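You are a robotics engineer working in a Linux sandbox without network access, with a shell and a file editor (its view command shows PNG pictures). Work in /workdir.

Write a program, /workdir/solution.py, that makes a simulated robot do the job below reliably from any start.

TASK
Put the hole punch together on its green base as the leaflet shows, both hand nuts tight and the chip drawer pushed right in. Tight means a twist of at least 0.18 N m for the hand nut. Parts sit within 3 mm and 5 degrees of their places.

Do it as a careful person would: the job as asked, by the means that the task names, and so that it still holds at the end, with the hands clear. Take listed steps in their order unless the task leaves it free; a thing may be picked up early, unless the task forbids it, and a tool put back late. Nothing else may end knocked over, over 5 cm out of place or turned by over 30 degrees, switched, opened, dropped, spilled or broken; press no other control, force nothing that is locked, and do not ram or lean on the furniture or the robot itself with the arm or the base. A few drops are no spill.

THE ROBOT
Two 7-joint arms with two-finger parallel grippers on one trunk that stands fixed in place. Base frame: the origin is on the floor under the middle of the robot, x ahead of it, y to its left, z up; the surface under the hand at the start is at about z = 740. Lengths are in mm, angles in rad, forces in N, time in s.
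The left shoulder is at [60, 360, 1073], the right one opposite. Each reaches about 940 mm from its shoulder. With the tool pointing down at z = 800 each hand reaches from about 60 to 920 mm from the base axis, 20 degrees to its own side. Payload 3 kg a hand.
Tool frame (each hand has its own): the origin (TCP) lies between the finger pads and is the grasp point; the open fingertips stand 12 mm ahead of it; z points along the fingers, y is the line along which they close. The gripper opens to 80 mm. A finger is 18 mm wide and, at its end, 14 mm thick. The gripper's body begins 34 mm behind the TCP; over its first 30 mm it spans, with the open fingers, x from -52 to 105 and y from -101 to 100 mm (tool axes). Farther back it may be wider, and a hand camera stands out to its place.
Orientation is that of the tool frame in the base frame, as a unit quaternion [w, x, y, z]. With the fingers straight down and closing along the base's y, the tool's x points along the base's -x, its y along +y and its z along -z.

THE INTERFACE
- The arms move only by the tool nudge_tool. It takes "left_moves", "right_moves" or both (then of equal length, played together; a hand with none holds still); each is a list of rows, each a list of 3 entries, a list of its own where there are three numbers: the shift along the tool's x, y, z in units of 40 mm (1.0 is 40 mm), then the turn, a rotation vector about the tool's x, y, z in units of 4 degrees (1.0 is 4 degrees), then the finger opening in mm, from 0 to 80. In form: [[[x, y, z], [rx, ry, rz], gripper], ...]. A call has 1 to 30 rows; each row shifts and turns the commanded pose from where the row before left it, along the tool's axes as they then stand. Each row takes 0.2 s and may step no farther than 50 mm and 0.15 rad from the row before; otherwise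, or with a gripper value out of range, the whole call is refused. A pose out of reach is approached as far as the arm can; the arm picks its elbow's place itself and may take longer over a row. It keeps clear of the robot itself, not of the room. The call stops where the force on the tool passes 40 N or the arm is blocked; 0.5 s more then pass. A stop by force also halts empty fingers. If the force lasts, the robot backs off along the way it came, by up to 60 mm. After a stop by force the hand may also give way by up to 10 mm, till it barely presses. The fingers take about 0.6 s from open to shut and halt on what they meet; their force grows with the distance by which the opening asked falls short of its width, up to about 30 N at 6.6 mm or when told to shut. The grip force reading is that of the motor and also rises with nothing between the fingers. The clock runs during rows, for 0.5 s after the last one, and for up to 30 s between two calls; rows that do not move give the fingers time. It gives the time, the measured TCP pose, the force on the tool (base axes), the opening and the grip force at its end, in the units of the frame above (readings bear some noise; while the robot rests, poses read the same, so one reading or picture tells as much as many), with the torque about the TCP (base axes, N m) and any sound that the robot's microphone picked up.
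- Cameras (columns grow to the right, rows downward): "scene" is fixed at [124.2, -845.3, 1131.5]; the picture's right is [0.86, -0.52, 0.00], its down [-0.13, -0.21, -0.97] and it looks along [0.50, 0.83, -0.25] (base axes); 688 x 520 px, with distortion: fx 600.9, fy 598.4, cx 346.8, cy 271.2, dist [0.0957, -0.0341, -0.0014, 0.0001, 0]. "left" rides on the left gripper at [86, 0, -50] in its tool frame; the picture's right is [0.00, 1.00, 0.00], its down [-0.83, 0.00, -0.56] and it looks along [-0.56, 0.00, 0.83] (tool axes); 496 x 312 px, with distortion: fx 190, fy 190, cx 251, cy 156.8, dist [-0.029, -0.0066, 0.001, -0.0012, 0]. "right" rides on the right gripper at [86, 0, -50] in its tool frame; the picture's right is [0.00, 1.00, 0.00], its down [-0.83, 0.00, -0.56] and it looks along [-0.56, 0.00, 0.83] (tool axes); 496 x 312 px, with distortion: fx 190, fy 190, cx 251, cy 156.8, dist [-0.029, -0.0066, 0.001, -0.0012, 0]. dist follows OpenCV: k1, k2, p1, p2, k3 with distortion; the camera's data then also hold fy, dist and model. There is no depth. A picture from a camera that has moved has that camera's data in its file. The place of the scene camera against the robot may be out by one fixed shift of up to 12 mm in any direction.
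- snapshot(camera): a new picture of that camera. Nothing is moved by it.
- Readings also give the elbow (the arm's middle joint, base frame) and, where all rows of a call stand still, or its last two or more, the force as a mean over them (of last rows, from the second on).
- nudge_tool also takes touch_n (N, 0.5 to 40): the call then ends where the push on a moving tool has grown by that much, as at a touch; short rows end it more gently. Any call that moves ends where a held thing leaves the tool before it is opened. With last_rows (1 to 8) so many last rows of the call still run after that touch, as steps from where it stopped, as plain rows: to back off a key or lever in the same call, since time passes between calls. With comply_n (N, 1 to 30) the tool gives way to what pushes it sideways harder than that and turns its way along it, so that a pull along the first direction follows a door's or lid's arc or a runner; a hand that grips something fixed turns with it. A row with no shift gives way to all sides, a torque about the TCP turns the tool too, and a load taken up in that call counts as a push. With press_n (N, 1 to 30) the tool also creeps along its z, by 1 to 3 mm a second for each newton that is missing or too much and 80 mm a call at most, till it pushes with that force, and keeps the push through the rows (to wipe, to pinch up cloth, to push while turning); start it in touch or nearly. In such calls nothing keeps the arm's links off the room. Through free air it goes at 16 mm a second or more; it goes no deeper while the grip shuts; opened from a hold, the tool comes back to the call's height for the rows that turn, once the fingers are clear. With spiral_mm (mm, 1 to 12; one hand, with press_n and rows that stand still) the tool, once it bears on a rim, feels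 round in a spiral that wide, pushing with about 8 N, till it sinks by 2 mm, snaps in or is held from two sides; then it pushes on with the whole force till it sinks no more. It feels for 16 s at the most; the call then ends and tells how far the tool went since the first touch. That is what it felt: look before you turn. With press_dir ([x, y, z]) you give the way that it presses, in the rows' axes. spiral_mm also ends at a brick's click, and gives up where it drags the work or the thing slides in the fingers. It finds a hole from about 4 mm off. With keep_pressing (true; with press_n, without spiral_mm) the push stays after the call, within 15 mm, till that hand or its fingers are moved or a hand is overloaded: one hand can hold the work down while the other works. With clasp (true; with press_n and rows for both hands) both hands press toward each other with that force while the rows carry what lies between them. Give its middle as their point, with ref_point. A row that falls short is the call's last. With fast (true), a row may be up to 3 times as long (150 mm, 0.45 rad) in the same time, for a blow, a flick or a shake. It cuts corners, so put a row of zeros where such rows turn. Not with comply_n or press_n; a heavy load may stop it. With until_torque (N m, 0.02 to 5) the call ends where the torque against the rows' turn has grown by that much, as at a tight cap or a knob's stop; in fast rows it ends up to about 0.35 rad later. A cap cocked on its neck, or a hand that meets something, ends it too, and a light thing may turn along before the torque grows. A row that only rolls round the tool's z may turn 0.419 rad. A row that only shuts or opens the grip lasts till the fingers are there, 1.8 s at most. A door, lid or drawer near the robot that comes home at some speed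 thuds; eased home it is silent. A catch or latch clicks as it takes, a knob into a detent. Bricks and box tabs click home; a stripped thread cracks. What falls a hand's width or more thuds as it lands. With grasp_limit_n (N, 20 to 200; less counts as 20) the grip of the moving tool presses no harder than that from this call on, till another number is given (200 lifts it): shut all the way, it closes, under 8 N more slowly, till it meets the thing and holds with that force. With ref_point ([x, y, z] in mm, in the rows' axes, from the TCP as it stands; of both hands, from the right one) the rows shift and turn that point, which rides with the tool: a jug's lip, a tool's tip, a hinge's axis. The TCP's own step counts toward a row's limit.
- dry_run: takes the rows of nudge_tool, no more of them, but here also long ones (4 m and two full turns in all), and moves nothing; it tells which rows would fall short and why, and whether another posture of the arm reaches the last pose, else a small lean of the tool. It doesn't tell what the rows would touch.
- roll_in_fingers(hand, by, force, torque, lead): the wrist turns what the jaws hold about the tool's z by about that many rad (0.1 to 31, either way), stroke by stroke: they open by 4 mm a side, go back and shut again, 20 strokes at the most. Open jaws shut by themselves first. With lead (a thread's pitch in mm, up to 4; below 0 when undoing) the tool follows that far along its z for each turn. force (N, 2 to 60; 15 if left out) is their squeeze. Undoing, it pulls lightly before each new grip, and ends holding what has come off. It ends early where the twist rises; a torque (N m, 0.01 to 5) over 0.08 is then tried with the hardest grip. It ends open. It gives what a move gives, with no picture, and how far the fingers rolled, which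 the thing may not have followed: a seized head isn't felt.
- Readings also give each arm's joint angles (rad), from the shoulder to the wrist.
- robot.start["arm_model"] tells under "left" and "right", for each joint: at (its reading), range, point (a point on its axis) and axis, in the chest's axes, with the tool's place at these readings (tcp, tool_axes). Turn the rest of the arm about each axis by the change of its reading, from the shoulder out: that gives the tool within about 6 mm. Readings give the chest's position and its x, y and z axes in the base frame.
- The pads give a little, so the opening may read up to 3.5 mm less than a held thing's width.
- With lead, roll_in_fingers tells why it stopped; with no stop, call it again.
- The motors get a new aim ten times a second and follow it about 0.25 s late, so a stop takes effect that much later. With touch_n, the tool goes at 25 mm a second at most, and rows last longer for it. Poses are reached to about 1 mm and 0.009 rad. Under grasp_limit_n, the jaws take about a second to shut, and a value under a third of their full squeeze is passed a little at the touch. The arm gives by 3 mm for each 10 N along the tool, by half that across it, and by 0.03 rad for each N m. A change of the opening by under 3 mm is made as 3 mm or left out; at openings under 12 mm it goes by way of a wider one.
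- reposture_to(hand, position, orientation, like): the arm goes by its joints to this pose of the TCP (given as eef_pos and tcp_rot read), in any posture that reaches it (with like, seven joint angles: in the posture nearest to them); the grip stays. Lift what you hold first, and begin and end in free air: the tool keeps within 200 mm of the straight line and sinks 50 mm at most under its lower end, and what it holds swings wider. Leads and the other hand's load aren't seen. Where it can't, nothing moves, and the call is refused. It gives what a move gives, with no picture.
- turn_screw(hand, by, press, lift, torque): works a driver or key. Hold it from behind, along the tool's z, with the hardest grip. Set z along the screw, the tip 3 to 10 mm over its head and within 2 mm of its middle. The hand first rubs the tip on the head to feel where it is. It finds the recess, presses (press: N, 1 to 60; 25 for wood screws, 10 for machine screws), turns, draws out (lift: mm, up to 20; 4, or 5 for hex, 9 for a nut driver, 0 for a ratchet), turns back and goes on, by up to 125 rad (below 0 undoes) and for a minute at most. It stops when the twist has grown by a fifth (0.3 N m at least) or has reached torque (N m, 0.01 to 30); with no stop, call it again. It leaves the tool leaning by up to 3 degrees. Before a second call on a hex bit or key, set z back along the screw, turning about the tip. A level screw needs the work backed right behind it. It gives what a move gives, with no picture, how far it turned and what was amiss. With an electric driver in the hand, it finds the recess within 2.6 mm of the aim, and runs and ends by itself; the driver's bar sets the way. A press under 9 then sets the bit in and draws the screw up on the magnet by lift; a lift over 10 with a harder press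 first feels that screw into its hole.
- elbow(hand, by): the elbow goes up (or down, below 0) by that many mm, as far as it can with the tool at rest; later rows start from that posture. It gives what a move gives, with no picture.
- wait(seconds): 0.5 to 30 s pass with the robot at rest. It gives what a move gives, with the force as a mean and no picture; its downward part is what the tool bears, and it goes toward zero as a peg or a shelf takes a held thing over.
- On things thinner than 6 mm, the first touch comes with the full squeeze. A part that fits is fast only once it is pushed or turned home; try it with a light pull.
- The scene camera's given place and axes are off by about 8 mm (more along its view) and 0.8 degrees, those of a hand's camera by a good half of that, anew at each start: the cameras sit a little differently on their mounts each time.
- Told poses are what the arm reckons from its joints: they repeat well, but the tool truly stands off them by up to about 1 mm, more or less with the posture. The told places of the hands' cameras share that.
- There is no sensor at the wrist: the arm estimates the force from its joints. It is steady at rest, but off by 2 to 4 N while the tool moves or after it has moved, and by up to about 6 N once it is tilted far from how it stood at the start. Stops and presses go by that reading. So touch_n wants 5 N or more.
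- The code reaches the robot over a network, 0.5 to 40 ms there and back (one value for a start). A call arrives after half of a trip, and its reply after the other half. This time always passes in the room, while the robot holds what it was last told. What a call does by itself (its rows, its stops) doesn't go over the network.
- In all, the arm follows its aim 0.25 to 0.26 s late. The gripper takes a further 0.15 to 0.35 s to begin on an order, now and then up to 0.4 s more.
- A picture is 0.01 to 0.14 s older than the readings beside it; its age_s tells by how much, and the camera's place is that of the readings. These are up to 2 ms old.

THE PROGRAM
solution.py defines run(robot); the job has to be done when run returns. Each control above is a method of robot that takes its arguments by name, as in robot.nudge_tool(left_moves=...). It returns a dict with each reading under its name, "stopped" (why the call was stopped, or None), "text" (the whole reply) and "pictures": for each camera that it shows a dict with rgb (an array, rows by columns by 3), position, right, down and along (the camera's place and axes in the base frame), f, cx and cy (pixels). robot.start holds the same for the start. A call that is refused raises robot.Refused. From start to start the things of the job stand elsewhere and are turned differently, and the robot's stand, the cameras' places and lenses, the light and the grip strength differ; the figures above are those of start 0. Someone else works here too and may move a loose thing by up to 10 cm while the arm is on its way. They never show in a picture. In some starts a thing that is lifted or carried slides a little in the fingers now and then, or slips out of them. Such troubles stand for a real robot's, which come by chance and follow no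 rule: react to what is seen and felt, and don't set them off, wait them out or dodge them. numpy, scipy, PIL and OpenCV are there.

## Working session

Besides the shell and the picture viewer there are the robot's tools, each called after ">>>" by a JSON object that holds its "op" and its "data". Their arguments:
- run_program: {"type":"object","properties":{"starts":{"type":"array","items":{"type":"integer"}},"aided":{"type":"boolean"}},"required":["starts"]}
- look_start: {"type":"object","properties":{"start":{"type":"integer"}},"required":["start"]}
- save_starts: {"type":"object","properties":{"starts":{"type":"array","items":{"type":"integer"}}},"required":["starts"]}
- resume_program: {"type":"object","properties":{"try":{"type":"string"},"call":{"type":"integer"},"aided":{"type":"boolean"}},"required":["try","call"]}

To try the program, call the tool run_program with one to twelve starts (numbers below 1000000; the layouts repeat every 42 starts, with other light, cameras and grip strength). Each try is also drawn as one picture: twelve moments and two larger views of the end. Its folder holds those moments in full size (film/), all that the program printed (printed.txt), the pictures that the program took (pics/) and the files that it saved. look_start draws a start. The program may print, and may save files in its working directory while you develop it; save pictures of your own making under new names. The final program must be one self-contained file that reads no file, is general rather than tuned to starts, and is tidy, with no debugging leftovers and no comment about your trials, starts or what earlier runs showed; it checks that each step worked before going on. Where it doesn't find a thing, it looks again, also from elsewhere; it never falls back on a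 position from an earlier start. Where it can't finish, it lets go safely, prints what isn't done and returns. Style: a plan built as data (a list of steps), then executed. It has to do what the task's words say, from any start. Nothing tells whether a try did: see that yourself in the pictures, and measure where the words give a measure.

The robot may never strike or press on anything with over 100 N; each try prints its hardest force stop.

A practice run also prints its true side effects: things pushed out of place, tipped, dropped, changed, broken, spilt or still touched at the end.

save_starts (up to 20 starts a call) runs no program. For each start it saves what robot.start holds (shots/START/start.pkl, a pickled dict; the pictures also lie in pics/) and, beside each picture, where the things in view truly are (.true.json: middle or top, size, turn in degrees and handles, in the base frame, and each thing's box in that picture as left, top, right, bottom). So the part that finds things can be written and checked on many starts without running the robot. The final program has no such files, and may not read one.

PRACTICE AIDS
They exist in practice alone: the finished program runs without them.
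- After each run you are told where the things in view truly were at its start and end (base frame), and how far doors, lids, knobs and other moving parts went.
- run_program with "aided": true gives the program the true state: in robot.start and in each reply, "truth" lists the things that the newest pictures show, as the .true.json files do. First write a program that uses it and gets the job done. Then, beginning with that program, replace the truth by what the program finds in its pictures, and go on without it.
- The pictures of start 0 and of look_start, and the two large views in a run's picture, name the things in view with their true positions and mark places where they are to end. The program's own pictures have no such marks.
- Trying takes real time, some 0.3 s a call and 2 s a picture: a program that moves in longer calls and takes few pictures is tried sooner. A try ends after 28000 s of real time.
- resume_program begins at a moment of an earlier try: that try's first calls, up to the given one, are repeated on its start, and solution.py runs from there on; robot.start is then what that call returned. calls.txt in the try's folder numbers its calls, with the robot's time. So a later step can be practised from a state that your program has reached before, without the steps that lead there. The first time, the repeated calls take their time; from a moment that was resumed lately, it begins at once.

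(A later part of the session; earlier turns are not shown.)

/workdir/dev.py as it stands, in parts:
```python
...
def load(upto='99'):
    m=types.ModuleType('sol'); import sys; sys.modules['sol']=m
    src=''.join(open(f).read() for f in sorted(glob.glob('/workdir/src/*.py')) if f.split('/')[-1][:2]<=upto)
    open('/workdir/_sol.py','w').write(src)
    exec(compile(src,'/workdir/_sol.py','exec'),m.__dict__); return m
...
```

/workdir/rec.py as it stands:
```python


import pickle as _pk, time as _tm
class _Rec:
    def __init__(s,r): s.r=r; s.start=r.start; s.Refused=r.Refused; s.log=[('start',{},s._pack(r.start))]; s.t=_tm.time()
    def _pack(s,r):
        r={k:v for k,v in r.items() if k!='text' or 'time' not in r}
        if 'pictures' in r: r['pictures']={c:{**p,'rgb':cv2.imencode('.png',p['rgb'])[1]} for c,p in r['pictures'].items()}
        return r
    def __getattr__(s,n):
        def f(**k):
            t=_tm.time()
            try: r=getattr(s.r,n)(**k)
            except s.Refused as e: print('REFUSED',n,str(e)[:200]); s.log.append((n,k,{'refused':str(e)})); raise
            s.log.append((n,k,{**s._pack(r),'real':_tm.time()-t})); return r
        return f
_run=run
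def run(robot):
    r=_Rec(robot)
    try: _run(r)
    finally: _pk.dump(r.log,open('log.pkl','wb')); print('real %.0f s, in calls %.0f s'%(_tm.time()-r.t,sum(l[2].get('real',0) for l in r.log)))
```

>>> {"op": "run_program", "data": {"starts": [4200,4201,4202,4203,4204,4205,4206,4207,4208,4209,4210,4211], "aided": true}}

```text
start 4200: the program ran to its end; ended at 49 s after 32 calls; force stops 0; side effects: none; picture: runs/021_start4200/film.png
truly, at the start (base frame, mm): die plate middle [673.0, 255.0, 751.0], turned -4.0 degrees; guide block middle [654.0, 386.0, 781.0], turned 42.0 degrees; brass spacer middle [614.0, -161.0, 758.0], turned -90.0 degrees; brass spacer middle [658.0, -161.0, 758.0], turned -90.0 degrees; return spring middle [501.0, -85.0, 753.0], turned 124.0 degrees; punch pin middle [510.0, -4.0, 745.0], turned -114.0 degrees; return spring middle [801.0, -190.0, 753.0], turned 37.0 degrees; punch pin middle [752.0, 174.0, 745.0], turned 28.0 degrees; return spring middle [768.0, 191.0, 753.0], turned 27.0 degrees; punch pin middle [437.0, -35.0, 745.0], turned 93.0 degrees; return spring middle [544.0, -119.0, 753.0], turned 23.0 degrees; punch pin middle [736.0, 112.0, 745.0], turned 23.0 degrees; press bar middle [541.0, 89.0, 759.0], turned 10.0 degrees; chip drawer middle [799.0, -329.0, 748.0], turned -6.0 degrees; hand nut middle [763.0, -173.0, 756.0], turned -101.0 degrees; hand nut middle [801.0, -56.0, 748.0], turned -105.0 degrees
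truly, at the end (base frame, mm): die plate middle [673.0, 255.0, 751.0], turned -4.0 degrees; guide block middle [654.0, 386.0, 781.0], turned 42.0 degrees; brass spacer middle [614.0, -161.0, 758.0], turned -90.0 degrees; brass spacer middle [658.0, -161.0, 758.0], turned -90.0 degrees; return spring middle [501.0, -85.0, 753.0], turned 124.0 degrees; punch pin middle [510.0, -4.0, 745.0], turned -114.0 degrees; return spring middle [801.0, -190.0, 753.0], turned 37.0 degrees; punch pin middle [752.0, 174.0, 745.0], turned 28.0 degrees; return spring middle [768.0, 191.0, 753.0], turned 27.0 degrees; punch pin middle [437.0, -35.0, 745.0], turned 93.0 degrees; return spring middle [544.0, -119.0, 753.0], turned 23.0 degrees; punch pin middle [736.0, 112.0, 745.0], turned 23.0 degrees; press bar middle [541.0, 89.0, 759.0], turned 10.0 degrees; chip drawer middle [799.0, -329.0, 748.0], turned -6.0 degrees; hand nut middle [763.0, -173.0, 756.0], turned -101.0 degrees; hand nut middle [801.0, -56.0, 748.0], turned -105.0 degrees
real 32 s, in calls 31 s

start 4201: the program ran to its end; ended at 50 s after 32 calls; force stops 0; side effects: none; picture: runs/021_start4201/film.png
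truly, at the start (base frame, mm): die plate middle [708.0, 247.0, 751.0], turned 1.0 degrees; guide block middle [664.0, 410.0, 775.0], turned -178.0 degrees; brass spacer middle [614.0, -161.0, 758.0], turned -90.0 degrees; brass spacer middle [658.0, -161.0, 758.0], turned -90.0 degrees; return spring middle [420.0, -64.0, 753.0], turned -170.0 degrees; punch pin middle [482.0, 13.0, 745.0], turned -14.0 degrees; return spring middle [412.0, -168.0, 753.0], turned -26.0 degrees; punch pin middle [777.0, -366.0, 745.0], turned 24.0 degrees; return spring middle [661.0, -283.0, 753.0], turned 166.0 degrees; punch pin middle [757.0, 40.0, 745.0], turned -85.0 degrees; return spring middle [533.0, -126.0, 753.0], turned -3.0 degrees; punch pin middle [795.0, -19.0, 745.0], turned -25.0 degrees; press bar middle [577.0, 127.0, 759.0], turned -100.0 degrees; chip drawer middle [496.0, -326.0, 748.0], turned -126.0 degrees; hand nut middle [657.0, -228.0, 748.0], turned -113.0 degrees; hand nut middle [895.0, -233.0, 748.0], turned -149.0 degrees
truly, at the end (base frame, mm): die plate middle [708.0, 247.0, 751.0], turned 1.0 degrees; guide block middle [664.0, 410.0, 775.0], turned -178.0 degrees; brass spacer middle [614.0, -161.0, 758.0], turned -90.0 degrees; brass spacer middle [658.0, -161.0, 758.0], turned -90.0 degrees; return spring middle [420.0, -64.0, 753.0], turned -170.0 degrees; punch pin middle [482.0, 13.0, 745.0], turned -14.0 degrees; return spring middle [412.0, -168.0, 753.0], turned -26.0 degrees; punch pin middle [777.0, -366.0, 745.0], turned 24.0 degrees; return spring middle [661.0, -283.0, 753.0], turned 166.0 degrees; return spring middle [533.0, -126.0, 753.0], turned -3.0 degrees; press bar middle [577.0, 127.0, 759.0], turned -100.0 degrees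; chip drawer middle [496.0, -326.0, 748.0], turned -126.0 degrees; hand nut middle [657.0, -228.0, 748.0], turned -113.0 degrees; hand nut middle [895.0, -233.0, 748.0], turned -149.0 degrees; slat rest middle [708.0, 285.0, 744.0], turned 1.0 degrees; brass letter middle [692.0, 495.0, 760.0], turned -85.0 degrees
real 30 s, in calls 30 s

start 4202: the program ran to its end; ended at 50 s after 32 calls; force stops 0; side effects: none; picture: runs/021_start4202/film.png
truly, at the start (base frame, mm): die plate middle [706.0, 189.0, 751.0], turned -10.0 degrees; guide block middle [589.0, 284.0, 779.0], turned -157.0 degrees; brass spacer middle [606.0, -239.0, 758.0], turned -93.0 degrees; brass spacer middle [649.0, -242.0, 758.0], turned -93.0 degrees; return spring middle [532.0, -179.0, 753.0], turned 1.0 degrees; punch pin middle [596.0, 72.0, 745.0], turned -139.0 degrees; return spring middle [669.0, -340.0, 753.0], turned 53.0 degrees; punch pin middle [775.0, -57.0, 745.0], turned 29.0 degrees; return spring middle [736.0, 72.0, 753.0], turned -97.0 degrees; punch pin middle [797.0, 50.0, 745.0], turned 155.0 degrees; return spring middle [624.0, -297.0, 753.0], turned -103.0 degrees; punch pin middle [553.0, 144.0, 745.0], turned 107.0 degrees; press bar middle [507.0, -83.0, 759.0], turned 99.0 degrees; chip drawer middle [753.0, -449.0, 748.0], turned 162.0 degrees; hand nut middle [698.0, -272.0, 754.0], turned 138.0 degrees; hand nut middle [804.0, -226.0, 748.0], turned -58.0 degrees
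truly, at the end (base frame, mm): die plate middle [706.0, 189.0, 751.0], turned -10.0 degrees; guide block middle [589.0, 284.0, 779.0], turned -157.0 degrees; brass spacer middle [606.0, -239.0, 758.0], turned -93.0 degrees; brass spacer middle [649.0, -242.0, 758.0], turned -93.0 degrees; return spring middle [532.0, -179.0, 753.0], turned 1.0 degrees; punch pin middle [596.0, 72.0, 745.0], turned -139.0 degrees; return spring middle [669.0, -340.0, 753.0], turned 53.0 degrees; punch pin middle [775.0, -57.0, 745.0], turned 29.0 degrees; return spring middle [736.0, 72.0, 753.0], turned -97.0 degrees; punch pin middle [797.0, 50.0, 745.0], turned 155.0 degrees; return spring middle [624.0, -297.0, 753.0], turned -103.0 degrees; punch pin middle [553.0, 144.0, 745.0], turned 107.0 degrees; press bar middle [507.0, -83.0, 759.0], turned 99.0 degrees; chip drawer middle [753.0, -449.0, 748.0], turned 162.0 degrees; hand nut middle [698.0, -272.0, 754.0], turned 138.0 degrees; hand nut middle [804.0, -226.0, 748.0], turned -58.0 degrees
real 32 s, in calls 31 s

start 4203: the program ran to its end; ended at 50 s after 32 calls; force stops 0; side effects: none; picture: runs/021_start4203/film.png
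truly, at the start (base frame, mm): die plate middle [567.0, 253.0, 751.0], turned 3.0 degrees; guide block middle [535.0, 372.0, 781.0], turned 38.0 degrees; brass spacer middle [566.0, -160.0, 758.0], turned -91.0 degrees; brass spacer middle [610.0, -161.0, 758.0], turned -91.0 degrees; return spring middle [539.0, 180.0, 753.0], turned 25.0 degrees; punch pin middle [481.0, -7.0, 745.0], turned 68.0 degrees; return spring middle [493.0, 56.0, 753.0], turned -122.0 degrees; punch pin middle [777.0, -241.0, 745.0], turned 58.0 degrees; return spring middle [786.0, -186.0, 753.0], turned -164.0 degrees; punch pin middle [559.0, 43.0, 745.0], turned 143.0 degrees; return spring middle [683.0, 188.0, 753.0], turned 22.0 degrees; punch pin middle [589.0, -112.0, 753.0], turned -23.0 degrees; press bar middle [718.0, 42.0, 759.0], turned 82.0 degrees; chip drawer middle [613.0, -313.0, 748.0], turned 138.0 degrees; hand nut middle [654.0, -162.0, 756.0], turned -91.0 degrees; hand nut middle [854.0, -175.0, 748.0], turned -35.0 degrees
truly, at the end (base frame, mm): die plate middle [567.0, 253.0, 751.0], turned 3.0 degrees; guide block middle [535.0, 372.0, 781.0], turned 38.0 degrees; brass spacer middle [566.0, -160.0, 758.0], turned -91.0 degrees; brass spacer middle [610.0, -161.0, 758.0], turned -91.0 degrees; return spring middle [539.0, 180.0, 753.0], turned 25.0 degrees; punch pin middle [481.0, -7.0, 745.0], turned 68.0 degrees; return spring middle [493.0, 56.0, 753.0], turned -122.0 degrees; punch pin middle [777.0, -241.0, 745.0], turned 58.0 degrees; return spring middle [786.0, -186.0, 753.0], turned -164.0 degrees; punch pin middle [559.0, 43.0, 745.0], turned 143.0 degrees; return spring middle [683.0, 188.0, 753.0], turned 22.0 degrees; punch pin middle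 [589.0, -112.0, 753.0], turned -23.0 degrees; press bar middle [718.0, 42.0, 759.0], turned 82.0 degrees; chip drawer middle [613.0, -313.0, 748.0], turned 138.0 degrees; hand nut middle [654.0, -162.0, 756.0], turned -91.0 degrees; hand nut middle [854.0, -175.0, 748.0], turned -35.0 degrees
real 32 s, in calls 32 s

start 4204: the program ran to its end; ended at 51 s after 32 calls; force stops 0; side effects: none; picture: runs/021_start4204/film.png
truly, at the start (base frame, mm): die plate middle [747.0, 98.0, 751.0], turned 1.0 degrees; guide block middle [753.0, 232.0, 780.0], turned -156.0 degrees; brass spacer middle [664.0, -311.0, 758.0], turned -90.0 degrees; brass spacer middle [708.0, -311.0, 758.0], turned -90.0 degrees; return spring middle [650.0, -34.0, 753.0], turned 56.0 degrees; punch pin middle [513.0, -263.0, 745.0], turned -57.0 degrees; return spring middle [788.0, -363.0, 753.0], turned 97.0 degrees; punch pin middle [486.0, -158.0, 745.0], turned -103.0 degrees; return spring middle [597.0, -31.0, 753.0], turned 115.0 degrees; punch pin middle [870.0, -366.0, 745.0], turned -154.0 degrees; return spring middle [610.0, -260.0, 753.0], turned 10.0 degrees; punch pin middle [681.0, 45.0, 764.0], turned 173.0 degrees; press bar middle [828.0, -113.0, 759.0], turned 57.0 degrees; chip drawer middle [664.0, -445.0, 748.0], turned -112.0 degrees; hand nut middle [752.0, -311.0, 756.0], turned -90.0 degrees; hand nut middle [876.0, -268.0, 748.0], turned 43.0 degrees
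truly, at the end (base frame, mm): die plate middle [747.0, 98.0, 751.0], turned 1.0 degrees; guide block middle [753.0, 232.0, 780.0], turned -156.0 degrees; brass spacer middle [664.0, -311.0, 758.0], turned -90.0 degrees; brass spacer middle [708.0, -311.0, 758.0], turned -90.0 degrees; return spring middle [650.0, -34.0, 753.0], turned 56.0 degrees; punch pin middle [513.0, -263.0, 745.0], turned -57.0 degrees; return spring middle [788.0, -363.0, 753.0], turned 97.0 degrees; punch pin middle [486.0, -158.0, 745.0], turned -103.0 degrees; return spring middle [597.0, -31.0, 753.0], turned 115.0 degrees; punch pin middle [870.0, -366.0, 745.0], turned -154.0 degrees; return spring middle [610.0, -260.0, 753.0], turned 10.0 degrees; punch pin middle [681.0, 45.0, 764.0], turned 173.0 degrees; press bar middle [828.0, -113.0, 759.0], turned 57.0 degrees; chip drawer middle [664.0, -445.0, 748.0], turned -112.0 degrees; hand nut middle [752.0, -311.0, 756.0], turned -90.0 degrees; hand nut middle [876.0, -268.0, 748.0], turned 43.0 degrees
real 34 s, in calls 33 s

start 4205: the program ran to its end; ended at 51 s after 32 calls; force stops 0; side effects: none; picture: runs/021_start4205/film.png
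truly, at the start (base frame, mm): die plate middle [689.0, 235.0, 751.0], turned -28.0 degrees; guide block middle [484.0, 269.0, 775.0], turned -146.0 degrees; brass spacer middle [600.0, -218.0, 758.0], turned -87.0 degrees; brass spacer middle [644.0, -215.0, 758.0], turned -87.0 degrees; return spring middle [505.0, -55.0, 753.0], turned -23.0 degrees; punch pin middle [522.0, -260.0, 745.0], turned -21.0 degrees; return spring middle [624.0, -60.0, 753.0], turned 167.0 degrees; punch pin middle [764.0, 36.0, 745.0], turned 5.0 degrees; return spring middle [790.0, 50.0, 753.0], turned 55.0 degrees; punch pin middle [792.0, -85.0, 745.0], turned 137.0 degrees; punch pin middle [805.0, -185.0, 745.0], turned -30.0 degrees; press bar middle [539.0, 98.0, 759.0], turned -103.0 degrees; chip drawer middle [542.0, -409.0, 748.0], turned 9.0 degrees; hand nut middle [717.0, -332.0, 748.0], turned 114.0 degrees; hand nut middle [809.0, -285.0, 748.0], turned -57.0 degrees; parts board middle [663.0, -168.0, 754.0], turned -87.0 degrees
truly, at the end (base frame, mm): die plate middle [689.0, 235.0, 751.0], turned -28.0 degrees; guide block middle [484.0, 269.0, 775.0], turned -146.0 degrees; brass spacer middle [600.0, -218.0, 758.0], turned -87.0 degrees; brass spacer middle [644.0, -215.0, 758.0], turned -87.0 degrees; return spring middle [505.0, -55.0, 753.0], turned -23.0 degrees; punch pin middle [522.0, -260.0, 745.0], turned -21.0 degrees; return spring middle [624.0, -60.0, 753.0], turned 167.0 degrees; punch pin middle [764.0, 36.0, 745.0], turned 5.0 degrees; return spring middle [790.0, 50.0, 753.0], turned 55.0 degrees; return spring middle [732.0, 146.0, 753.0], turned 59.0 degrees; punch pin middle [805.0, -185.0, 745.0], turned -30.0 degrees; press bar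 middle [539.0, 98.0, 759.0], turned -103.0 degrees; chip drawer middle [542.0, -409.0, 748.0], turned 9.0 degrees; hand nut middle [717.0, -332.0, 748.0], turned 114.0 degrees; hand nut middle [809.0, -285.0, 748.0], turned -57.0 degrees; slat rest middle [707.0, 269.0, 744.0], turned -28.0 degrees
real 33 s, in calls 32 s

start 4206: the program ran to its end; ended at 48 s after 32 calls; force stops 0; side effects: none; picture: runs/021_start4206/film.png
truly, at the start (base frame, mm): die plate middle [560.0, 213.0, 751.0], turned -9.0 degrees; guide block middle [581.0, 338.0, 780.0], turned -21.0 degrees; brass spacer middle [507.0, -209.0, 758.0], turned -89.0 degrees; brass spacer middle [551.0, -208.0, 758.0], turned -89.0 degrees; return spring middle [688.0, -307.0, 753.0], turned -143.0 degrees; punch pin middle [454.0, -12.0, 745.0], turned -38.0 degrees; return spring middle [393.0, -216.0, 753.0], turned 122.0 degrees; punch pin middle [643.0, -47.0, 745.0], turned 177.0 degrees; return spring middle [521.0, -272.0, 753.0], turned 122.0 degrees; punch pin middle [704.0, -71.0, 745.0], turned 17.0 degrees; return spring middle [700.0, 200.0, 753.0], turned 24.0 degrees; punch pin middle [512.0, -160.0, 753.0], turned -172.0 degrees; press bar middle [682.0, 60.0, 759.0], turned -90.0 degrees; chip drawer middle [474.0, -350.0, 748.0], turned -179.0 degrees; hand nut middle [595.0, -207.0, 756.0], turned -89.0 degrees; hand nut middle [693.0, -174.0, 748.0], turned 146.0 degrees
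truly, at the end (base frame, mm): die plate middle [560.0, 213.0, 751.0], turned -9.0 degrees; guide block middle [581.0, 338.0, 780.0], turned -21.0 degrees; brass spacer middle [507.0, -209.0, 758.0], turned -89.0 degrees; brass spacer middle [551.0, -208.0, 758.0], turned -89.0 degrees; return spring middle [688.0, -307.0, 753.0], turned -143.0 degrees; punch pin middle [454.0, -12.0, 745.0], turned -38.0 degrees; return spring middle [393.0, -216.0, 753.0], turned 122.0 degrees; punch pin middle [643.0, -47.0, 745.0], turned 177.0 degrees; return spring middle [521.0, -272.0, 753.0], turned 122.0 degrees; punch pin middle [704.0, -71.0, 745.0], turned 17.0 degrees; return spring middle [700.0, 200.0, 753.0], turned 24.0 degrees; punch pin middle [512.0, -160.0, 753.0], turned -172.0 degrees; press bar middle [682.0, 60.0, 759.0], turned -90.0 degrees; chip drawer middle [474.0, -350.0, 748.0], turned -179.0 degrees; hand nut middle [595.0, -207.0, 756.0], turned -89.0 degrees; hand nut middle [693.0, -174.0, 748.0], turned 146.0 degrees
real 31 s, in calls 30 s

start 4207: the program ran to its end; ended at 49 s after 32 calls; force stops 0; side effects: none; picture: runs/021_start4207/film.png
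truly, at the start (base frame, mm): die plate middle [632.0, 366.0, 751.0], turned -17.0 degrees; guide block middle [654.0, 439.0, 783.0], turned -17.0 degrees; brass spacer middle [563.0, -112.0, 758.0], turned -89.0 degrees; brass spacer middle [607.0, -111.0, 758.0], turned -89.0 degrees; return spring middle [424.0, -16.0, 753.0], turned -81.0 degrees; punch pin middle [411.0, 97.0, 745.0], turned -147.0 degrees; return spring middle [471.0, -31.0, 753.0], turned 93.0 degrees; punch pin middle [557.0, 71.0, 745.0], turned -19.0 degrees; return spring middle [690.0, 59.0, 753.0], turned 29.0 degrees; punch pin middle [790.0, -136.0, 745.0], turned -32.0 degrees; return spring middle [428.0, -173.0, 753.0], turned 131.0 degrees; punch pin middle [503.0, 223.0, 745.0], turned -169.0 degrees; press bar middle [748.0, 228.0, 759.0], turned 94.0 degrees; chip drawer middle [739.0, -281.0, 748.0], turned 150.0 degrees; hand nut middle [651.0, -111.0, 756.0], turned -89.0 degrees; hand nut middle [749.0, 5.0, 748.0], turned 114.0 degrees
truly, at the end (base frame, mm): die plate middle [632.0, 366.0, 751.0], turned -17.0 degrees; guide block middle [654.0, 439.0, 783.0], turned -17.0 degrees; brass spacer middle [563.0, -112.0, 758.0], turned -89.0 degrees; brass spacer middle [607.0, -111.0, 758.0], turned -89.0 degrees; return spring middle [424.0, -16.0, 753.0], turned -81.0 degrees; punch pin middle [411.0, 97.0, 745.0], turned -147.0 degrees; return spring middle [471.0, -31.0, 753.0], turned 93.0 degrees; punch pin middle [557.0, 71.0, 745.0], turned -19.0 degrees; return spring middle [690.0, 59.0, 753.0], turned 29.0 degrees; punch pin middle [790.0, -136.0, 745.0], turned -32.0 degrees; return spring middle [428.0, -173.0, 753.0], turned 131.0 degrees; punch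 pin middle [503.0, 223.0, 745.0], turned -169.0 degrees; press bar middle [748.0, 228.0, 759.0], turned 94.0 degrees; chip drawer middle [739.0, -281.0, 748.0], turned 150.0 degrees; hand nut middle [651.0, -111.0, 756.0], turned -89.0 degrees; hand nut middle [749.0, 5.0, 748.0], turned 114.0 degrees
real 34 s, in calls 33 s

start 4208: the program ran to its end; ended at 50 s after 32 calls; force stops 0; side effects: none; picture: runs/021_start4208/film.png
truly, at the start (base frame, mm): die plate middle [630.0, 193.0, 751.0], turned -2.0 degrees; guide block middle [622.0, 371.0, 775.0], turned -180.0 degrees; brass spacer middle [564.0, -211.0, 758.0], turned -90.0 degrees; brass spacer middle [608.0, -211.0, 758.0], turned -90.0 degrees; return spring middle [769.0, 12.0, 753.0], turned -86.0 degrees; punch pin middle [529.0, 53.0, 745.0], turned -35.0 degrees; return spring middle [752.0, -96.0, 753.0], turned -84.0 degrees; punch pin middle [508.0, -43.0, 745.0], turned -14.0 degrees; return spring middle [742.0, -236.0, 753.0], turned 62.0 degrees; punch pin middle [743.0, -151.0, 745.0], turned 152.0 degrees; return spring middle [755.0, 110.0, 753.0], turned -15.0 degrees; punch pin middle [452.0, -205.0, 745.0], turned -90.0 degrees; press bar middle [720.0, 22.0, 759.0], turned -92.0 degrees; chip drawer middle [511.0, -375.0, 748.0], turned 38.0 degrees; hand nut middle [641.0, -299.0, 748.0], turned -53.0 degrees; hand nut middle [788.0, -264.0, 748.0], turned 71.0 degrees
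truly, at the end (base frame, mm): die plate middle [630.0, 193.0, 751.0], turned -2.0 degrees; guide block middle [622.0, 371.0, 775.0], turned -180.0 degrees; brass spacer middle [564.0, -211.0, 758.0], turned -90.0 degrees; brass spacer middle [608.0, -211.0, 758.0], turned -90.0 degrees; return spring middle [769.0, 12.0, 753.0], turned -86.0 degrees; punch pin middle [529.0, 53.0, 745.0], turned -35.0 degrees; return spring middle [752.0, -96.0, 753.0], turned -84.0 degrees; punch pin middle [508.0, -43.0, 745.0], turned -14.0 degrees; return spring middle [742.0, -236.0, 753.0], turned 62.0 degrees; punch pin middle [743.0, -151.0, 745.0], turned 152.0 degrees; return spring middle [755.0, 110.0, 753.0], turned -15.0 degrees; punch pin middle [452.0, -205.0, 745.0], turned -90.0 degrees; press bar middle [720.0, 22.0, 759.0], turned -92.0 degrees; chip drawer middle [511.0, -375.0, 748.0], turned 38.0 degrees; hand nut middle [641.0, -299.0, 748.0], turned -53.0 degrees; hand nut middle [788.0, -264.0, 748.0], turned 71.0 degrees
real 33 s, in calls 33 s

start 4209: the program ran to its end; ended at 49 s after 32 calls; force stops 0; side effects: none; picture: runs/021_start4209/film.png
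truly, at the start (base frame, mm): die plate middle [571.0, 242.0, 751.0], turned 8.0 degrees; guide block middle [725.0, 344.0, 775.0], turned -25.0 degrees; brass spacer middle [598.0, -187.0, 758.0], turned -94.0 degrees; brass spacer middle [642.0, -190.0, 758.0], turned -94.0 degrees; return spring middle [627.0, 5.0, 753.0], turned -158.0 degrees; punch pin middle [680.0, 170.0, 745.0], turned -114.0 degrees; return spring middle [533.0, -155.0, 753.0], turned -71.0 degrees; punch pin middle [438.0, -154.0, 745.0], turned 134.0 degrees; return spring middle [499.0, -238.0, 753.0], turned 83.0 degrees; punch pin middle [843.0, -305.0, 745.0], turned 81.0 degrees; return spring middle [869.0, -169.0, 753.0], turned -10.0 degrees; punch pin middle [780.0, 202.0, 745.0], turned -63.0 degrees; press bar middle [755.0, 47.0, 759.0], turned -88.0 degrees; chip drawer middle [662.0, -351.0, 748.0], turned 14.0 degrees; hand nut middle [588.0, -253.0, 748.0], turned -158.0 degrees; hand nut middle [800.0, -121.0, 748.0], turned -125.0 degrees
truly, at the end (base frame, mm): die plate middle [571.0, 242.0, 751.0], turned 8.0 degrees; guide block middle [725.0, 344.0, 775.0], turned -25.0 degrees; brass spacer middle [598.0, -187.0, 758.0], turned -94.0 degrees; brass spacer middle [642.0, -190.0, 758.0], turned -94.0 degrees; return spring middle [627.0, 5.0, 753.0], turned -158.0 degrees; punch pin middle [680.0, 170.0, 745.0], turned -114.0 degrees; return spring middle [533.0, -155.0, 753.0], turned -71.0 degrees; punch pin middle [438.0, -154.0, 745.0], turned 134.0 degrees; return spring middle [499.0, -238.0, 753.0], turned 83.0 degrees; punch pin middle [843.0, -305.0, 745.0], turned 81.0 degrees; return spring middle [869.0, -169.0, 753.0], turned -10.0 degrees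; punch pin middle [780.0, 202.0, 745.0], turned -63.0 degrees; press bar middle [755.0, 47.0, 759.0], turned -88.0 degrees; chip drawer middle [662.0, -351.0, 748.0], turned 14.0 degrees; hand nut middle [588.0, -253.0, 748.0], turned -158.0 degrees; hand nut middle [800.0, -121.0, 748.0], turned -125.0 degrees
real 34 s, in calls 34 s

start 4210: the program ran to its end; ended at 49 s after 32 calls; force stops 0; side effects: none; picture: runs/021_start4210/film.png
truly, at the start (base frame, mm): die plate middle [625.0, 211.0, 751.0], turned 3.0 degrees; guide block middle [687.0, 335.0, 780.0], turned -29.0 degrees; brass spacer middle [415.0, -232.0, 758.0], turned -92.0 degrees; brass spacer middle [459.0, -233.0, 758.0], turned -92.0 degrees; return spring middle [705.0, -178.0, 753.0], turned 71.0 degrees; punch pin middle [586.0, -69.0, 745.0], turned 67.0 degrees; return spring middle [459.0, -19.0, 753.0], turned 31.0 degrees; punch pin middle [608.0, -327.0, 745.0], turned 151.0 degrees; return spring middle [718.0, -210.0, 753.0], turned -91.0 degrees; punch pin middle [375.0, -100.0, 745.0], turned -53.0 degrees; return spring middle [670.0, -209.0, 753.0], turned 128.0 degrees; punch pin middle [461.0, 60.0, 745.0], turned 8.0 degrees; press bar middle [659.0, 27.0, 759.0], turned -96.0 degrees; chip drawer middle [476.0, -333.0, 748.0], turned -4.0 degrees; hand nut middle [503.0, -235.0, 756.0], turned -92.0 degrees; hand nut middle [613.0, -145.0, 748.0], turned -173.0 degrees
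truly, at the end (base frame, mm): die plate middle [625.0, 211.0, 751.0], turned 3.0 degrees; guide block middle [687.0, 335.0, 780.0], turned -29.0 degrees; brass spacer middle [415.0, -232.0, 758.0], turned -92.0 degrees; brass spacer middle [459.0, -233.0, 758.0], turned -92.0 degrees; return spring middle [705.0, -178.0, 753.0], turned 71.0 degrees; punch pin middle [586.0, -69.0, 745.0], turned 67.0 degrees; return spring middle [459.0, -19.0, 753.0], turned 31.0 degrees; punch pin middle [608.0, -327.0, 745.0], turned 151.0 degrees; return spring middle [718.0, -210.0, 753.0], turned -91.0 degrees; punch pin middle [375.0, -100.0, 745.0], turned -53.0 degrees; return spring middle [670.0, -209.0, 753.0], turned 128.0 degrees; punch pin middle [461.0, 60.0, 745.0], turned 8.0 degrees; press bar middle [659.0, 27.0, 759.0], turned -96.0 degrees; chip drawer middle [476.0, -333.0, 748.0], turned -4.0 degrees; hand nut middle [503.0, -235.0, 756.0], turned -92.0 degrees; hand nut middle [613.0, -145.0, 748.0], turned -173.0 degrees
real 35 s, in calls 35 s

start 4211: the program ran to its end; ended at 51 s after 32 calls; force stops 0; side effects: none; picture: runs/021_start4211/film.png
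truly, at the start (base frame, mm): die plate middle [624.0, 197.0, 751.0], turned 10.0 degrees; guide block middle [720.0, 312.0, 780.0], turned 21.0 degrees; brass spacer middle [564.0, -211.0, 758.0], turned -90.0 degrees; brass spacer middle [608.0, -211.0, 758.0], turned -90.0 degrees; return spring middle [761.0, -229.0, 753.0], turned -64.0 degrees; punch pin middle [671.0, -278.0, 745.0], turned 159.0 degrees; return spring middle [403.0, -193.0, 753.0], turned 96.0 degrees; punch pin middle [748.0, 74.0, 745.0], turned 52.0 degrees; return spring middle [749.0, -157.0, 753.0], turned 48.0 degrees; punch pin middle [731.0, -13.0, 745.0], turned -41.0 degrees; return spring middle [431.0, -95.0, 753.0], turned -101.0 degrees; punch pin middle [758.0, -89.0, 745.0], turned -132.0 degrees; press bar middle [482.0, 54.0, 759.0], turned -43.0 degrees; chip drawer middle [788.0, -349.0, 748.0], turned 37.0 degrees; hand nut middle [652.0, -211.0, 756.0], turned -90.0 degrees; hand nut middle [807.0, -234.0, 748.0], turned -6.0 degrees
truly, at the end (base frame, mm): die plate middle [624.0, 197.0, 751.0], turned 10.0 degrees; guide block middle [720.0, 312.0, 780.0], turned 21.0 degrees; brass spacer middle [564.0, -211.0, 758.0], turned -90.0 degrees; brass spacer middle [608.0, -211.0, 758.0], turned -90.0 degrees; return spring middle [761.0, -229.0, 753.0], turned -64.0 degrees; punch pin middle [671.0, -278.0, 745.0], turned 159.0 degrees; return spring middle [403.0, -193.0, 753.0], turned 96.0 degrees; punch pin middle [748.0, 74.0, 745.0], turned 52.0 degrees; return spring middle [749.0, -157.0, 753.0], turned 48.0 degrees; punch pin middle [731.0, -13.0, 745.0], turned -41.0 degrees; return spring middle [431.0, -95.0, 753.0], turned -101.0 degrees; punch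 pin middle [758.0, -89.0, 745.0], turned -132.0 degrees; press bar middle [482.0, 54.0, 759.0], turned -43.0 degrees; chip drawer middle [788.0, -349.0, 748.0], turned 37.0 degrees; hand nut middle [652.0, -211.0, 756.0], turned -90.0 degrees; hand nut middle [807.0, -234.0, 748.0], turned -6.0 degrees
real 36 s, in calls 36 s
```

```bash
cd /workdir; grep -h real runs/021_*/printed.txt | tr '\n' ';'
```

```text
real 32 s, in calls 31 s;real 30 s, in calls 30 s;real 32 s, in calls 31 s;real 32 s, in calls 32 s;real 34 s, in calls 33 s;real 33 s, in calls 32 s;real 31 s, in calls 30 s;real 34 s, in calls 33 s;real 33 s, in calls 33 s;real 34 s, in calls 34 s;real 35 s, in calls 35 s;real 36 s, in calls 36 s;
```

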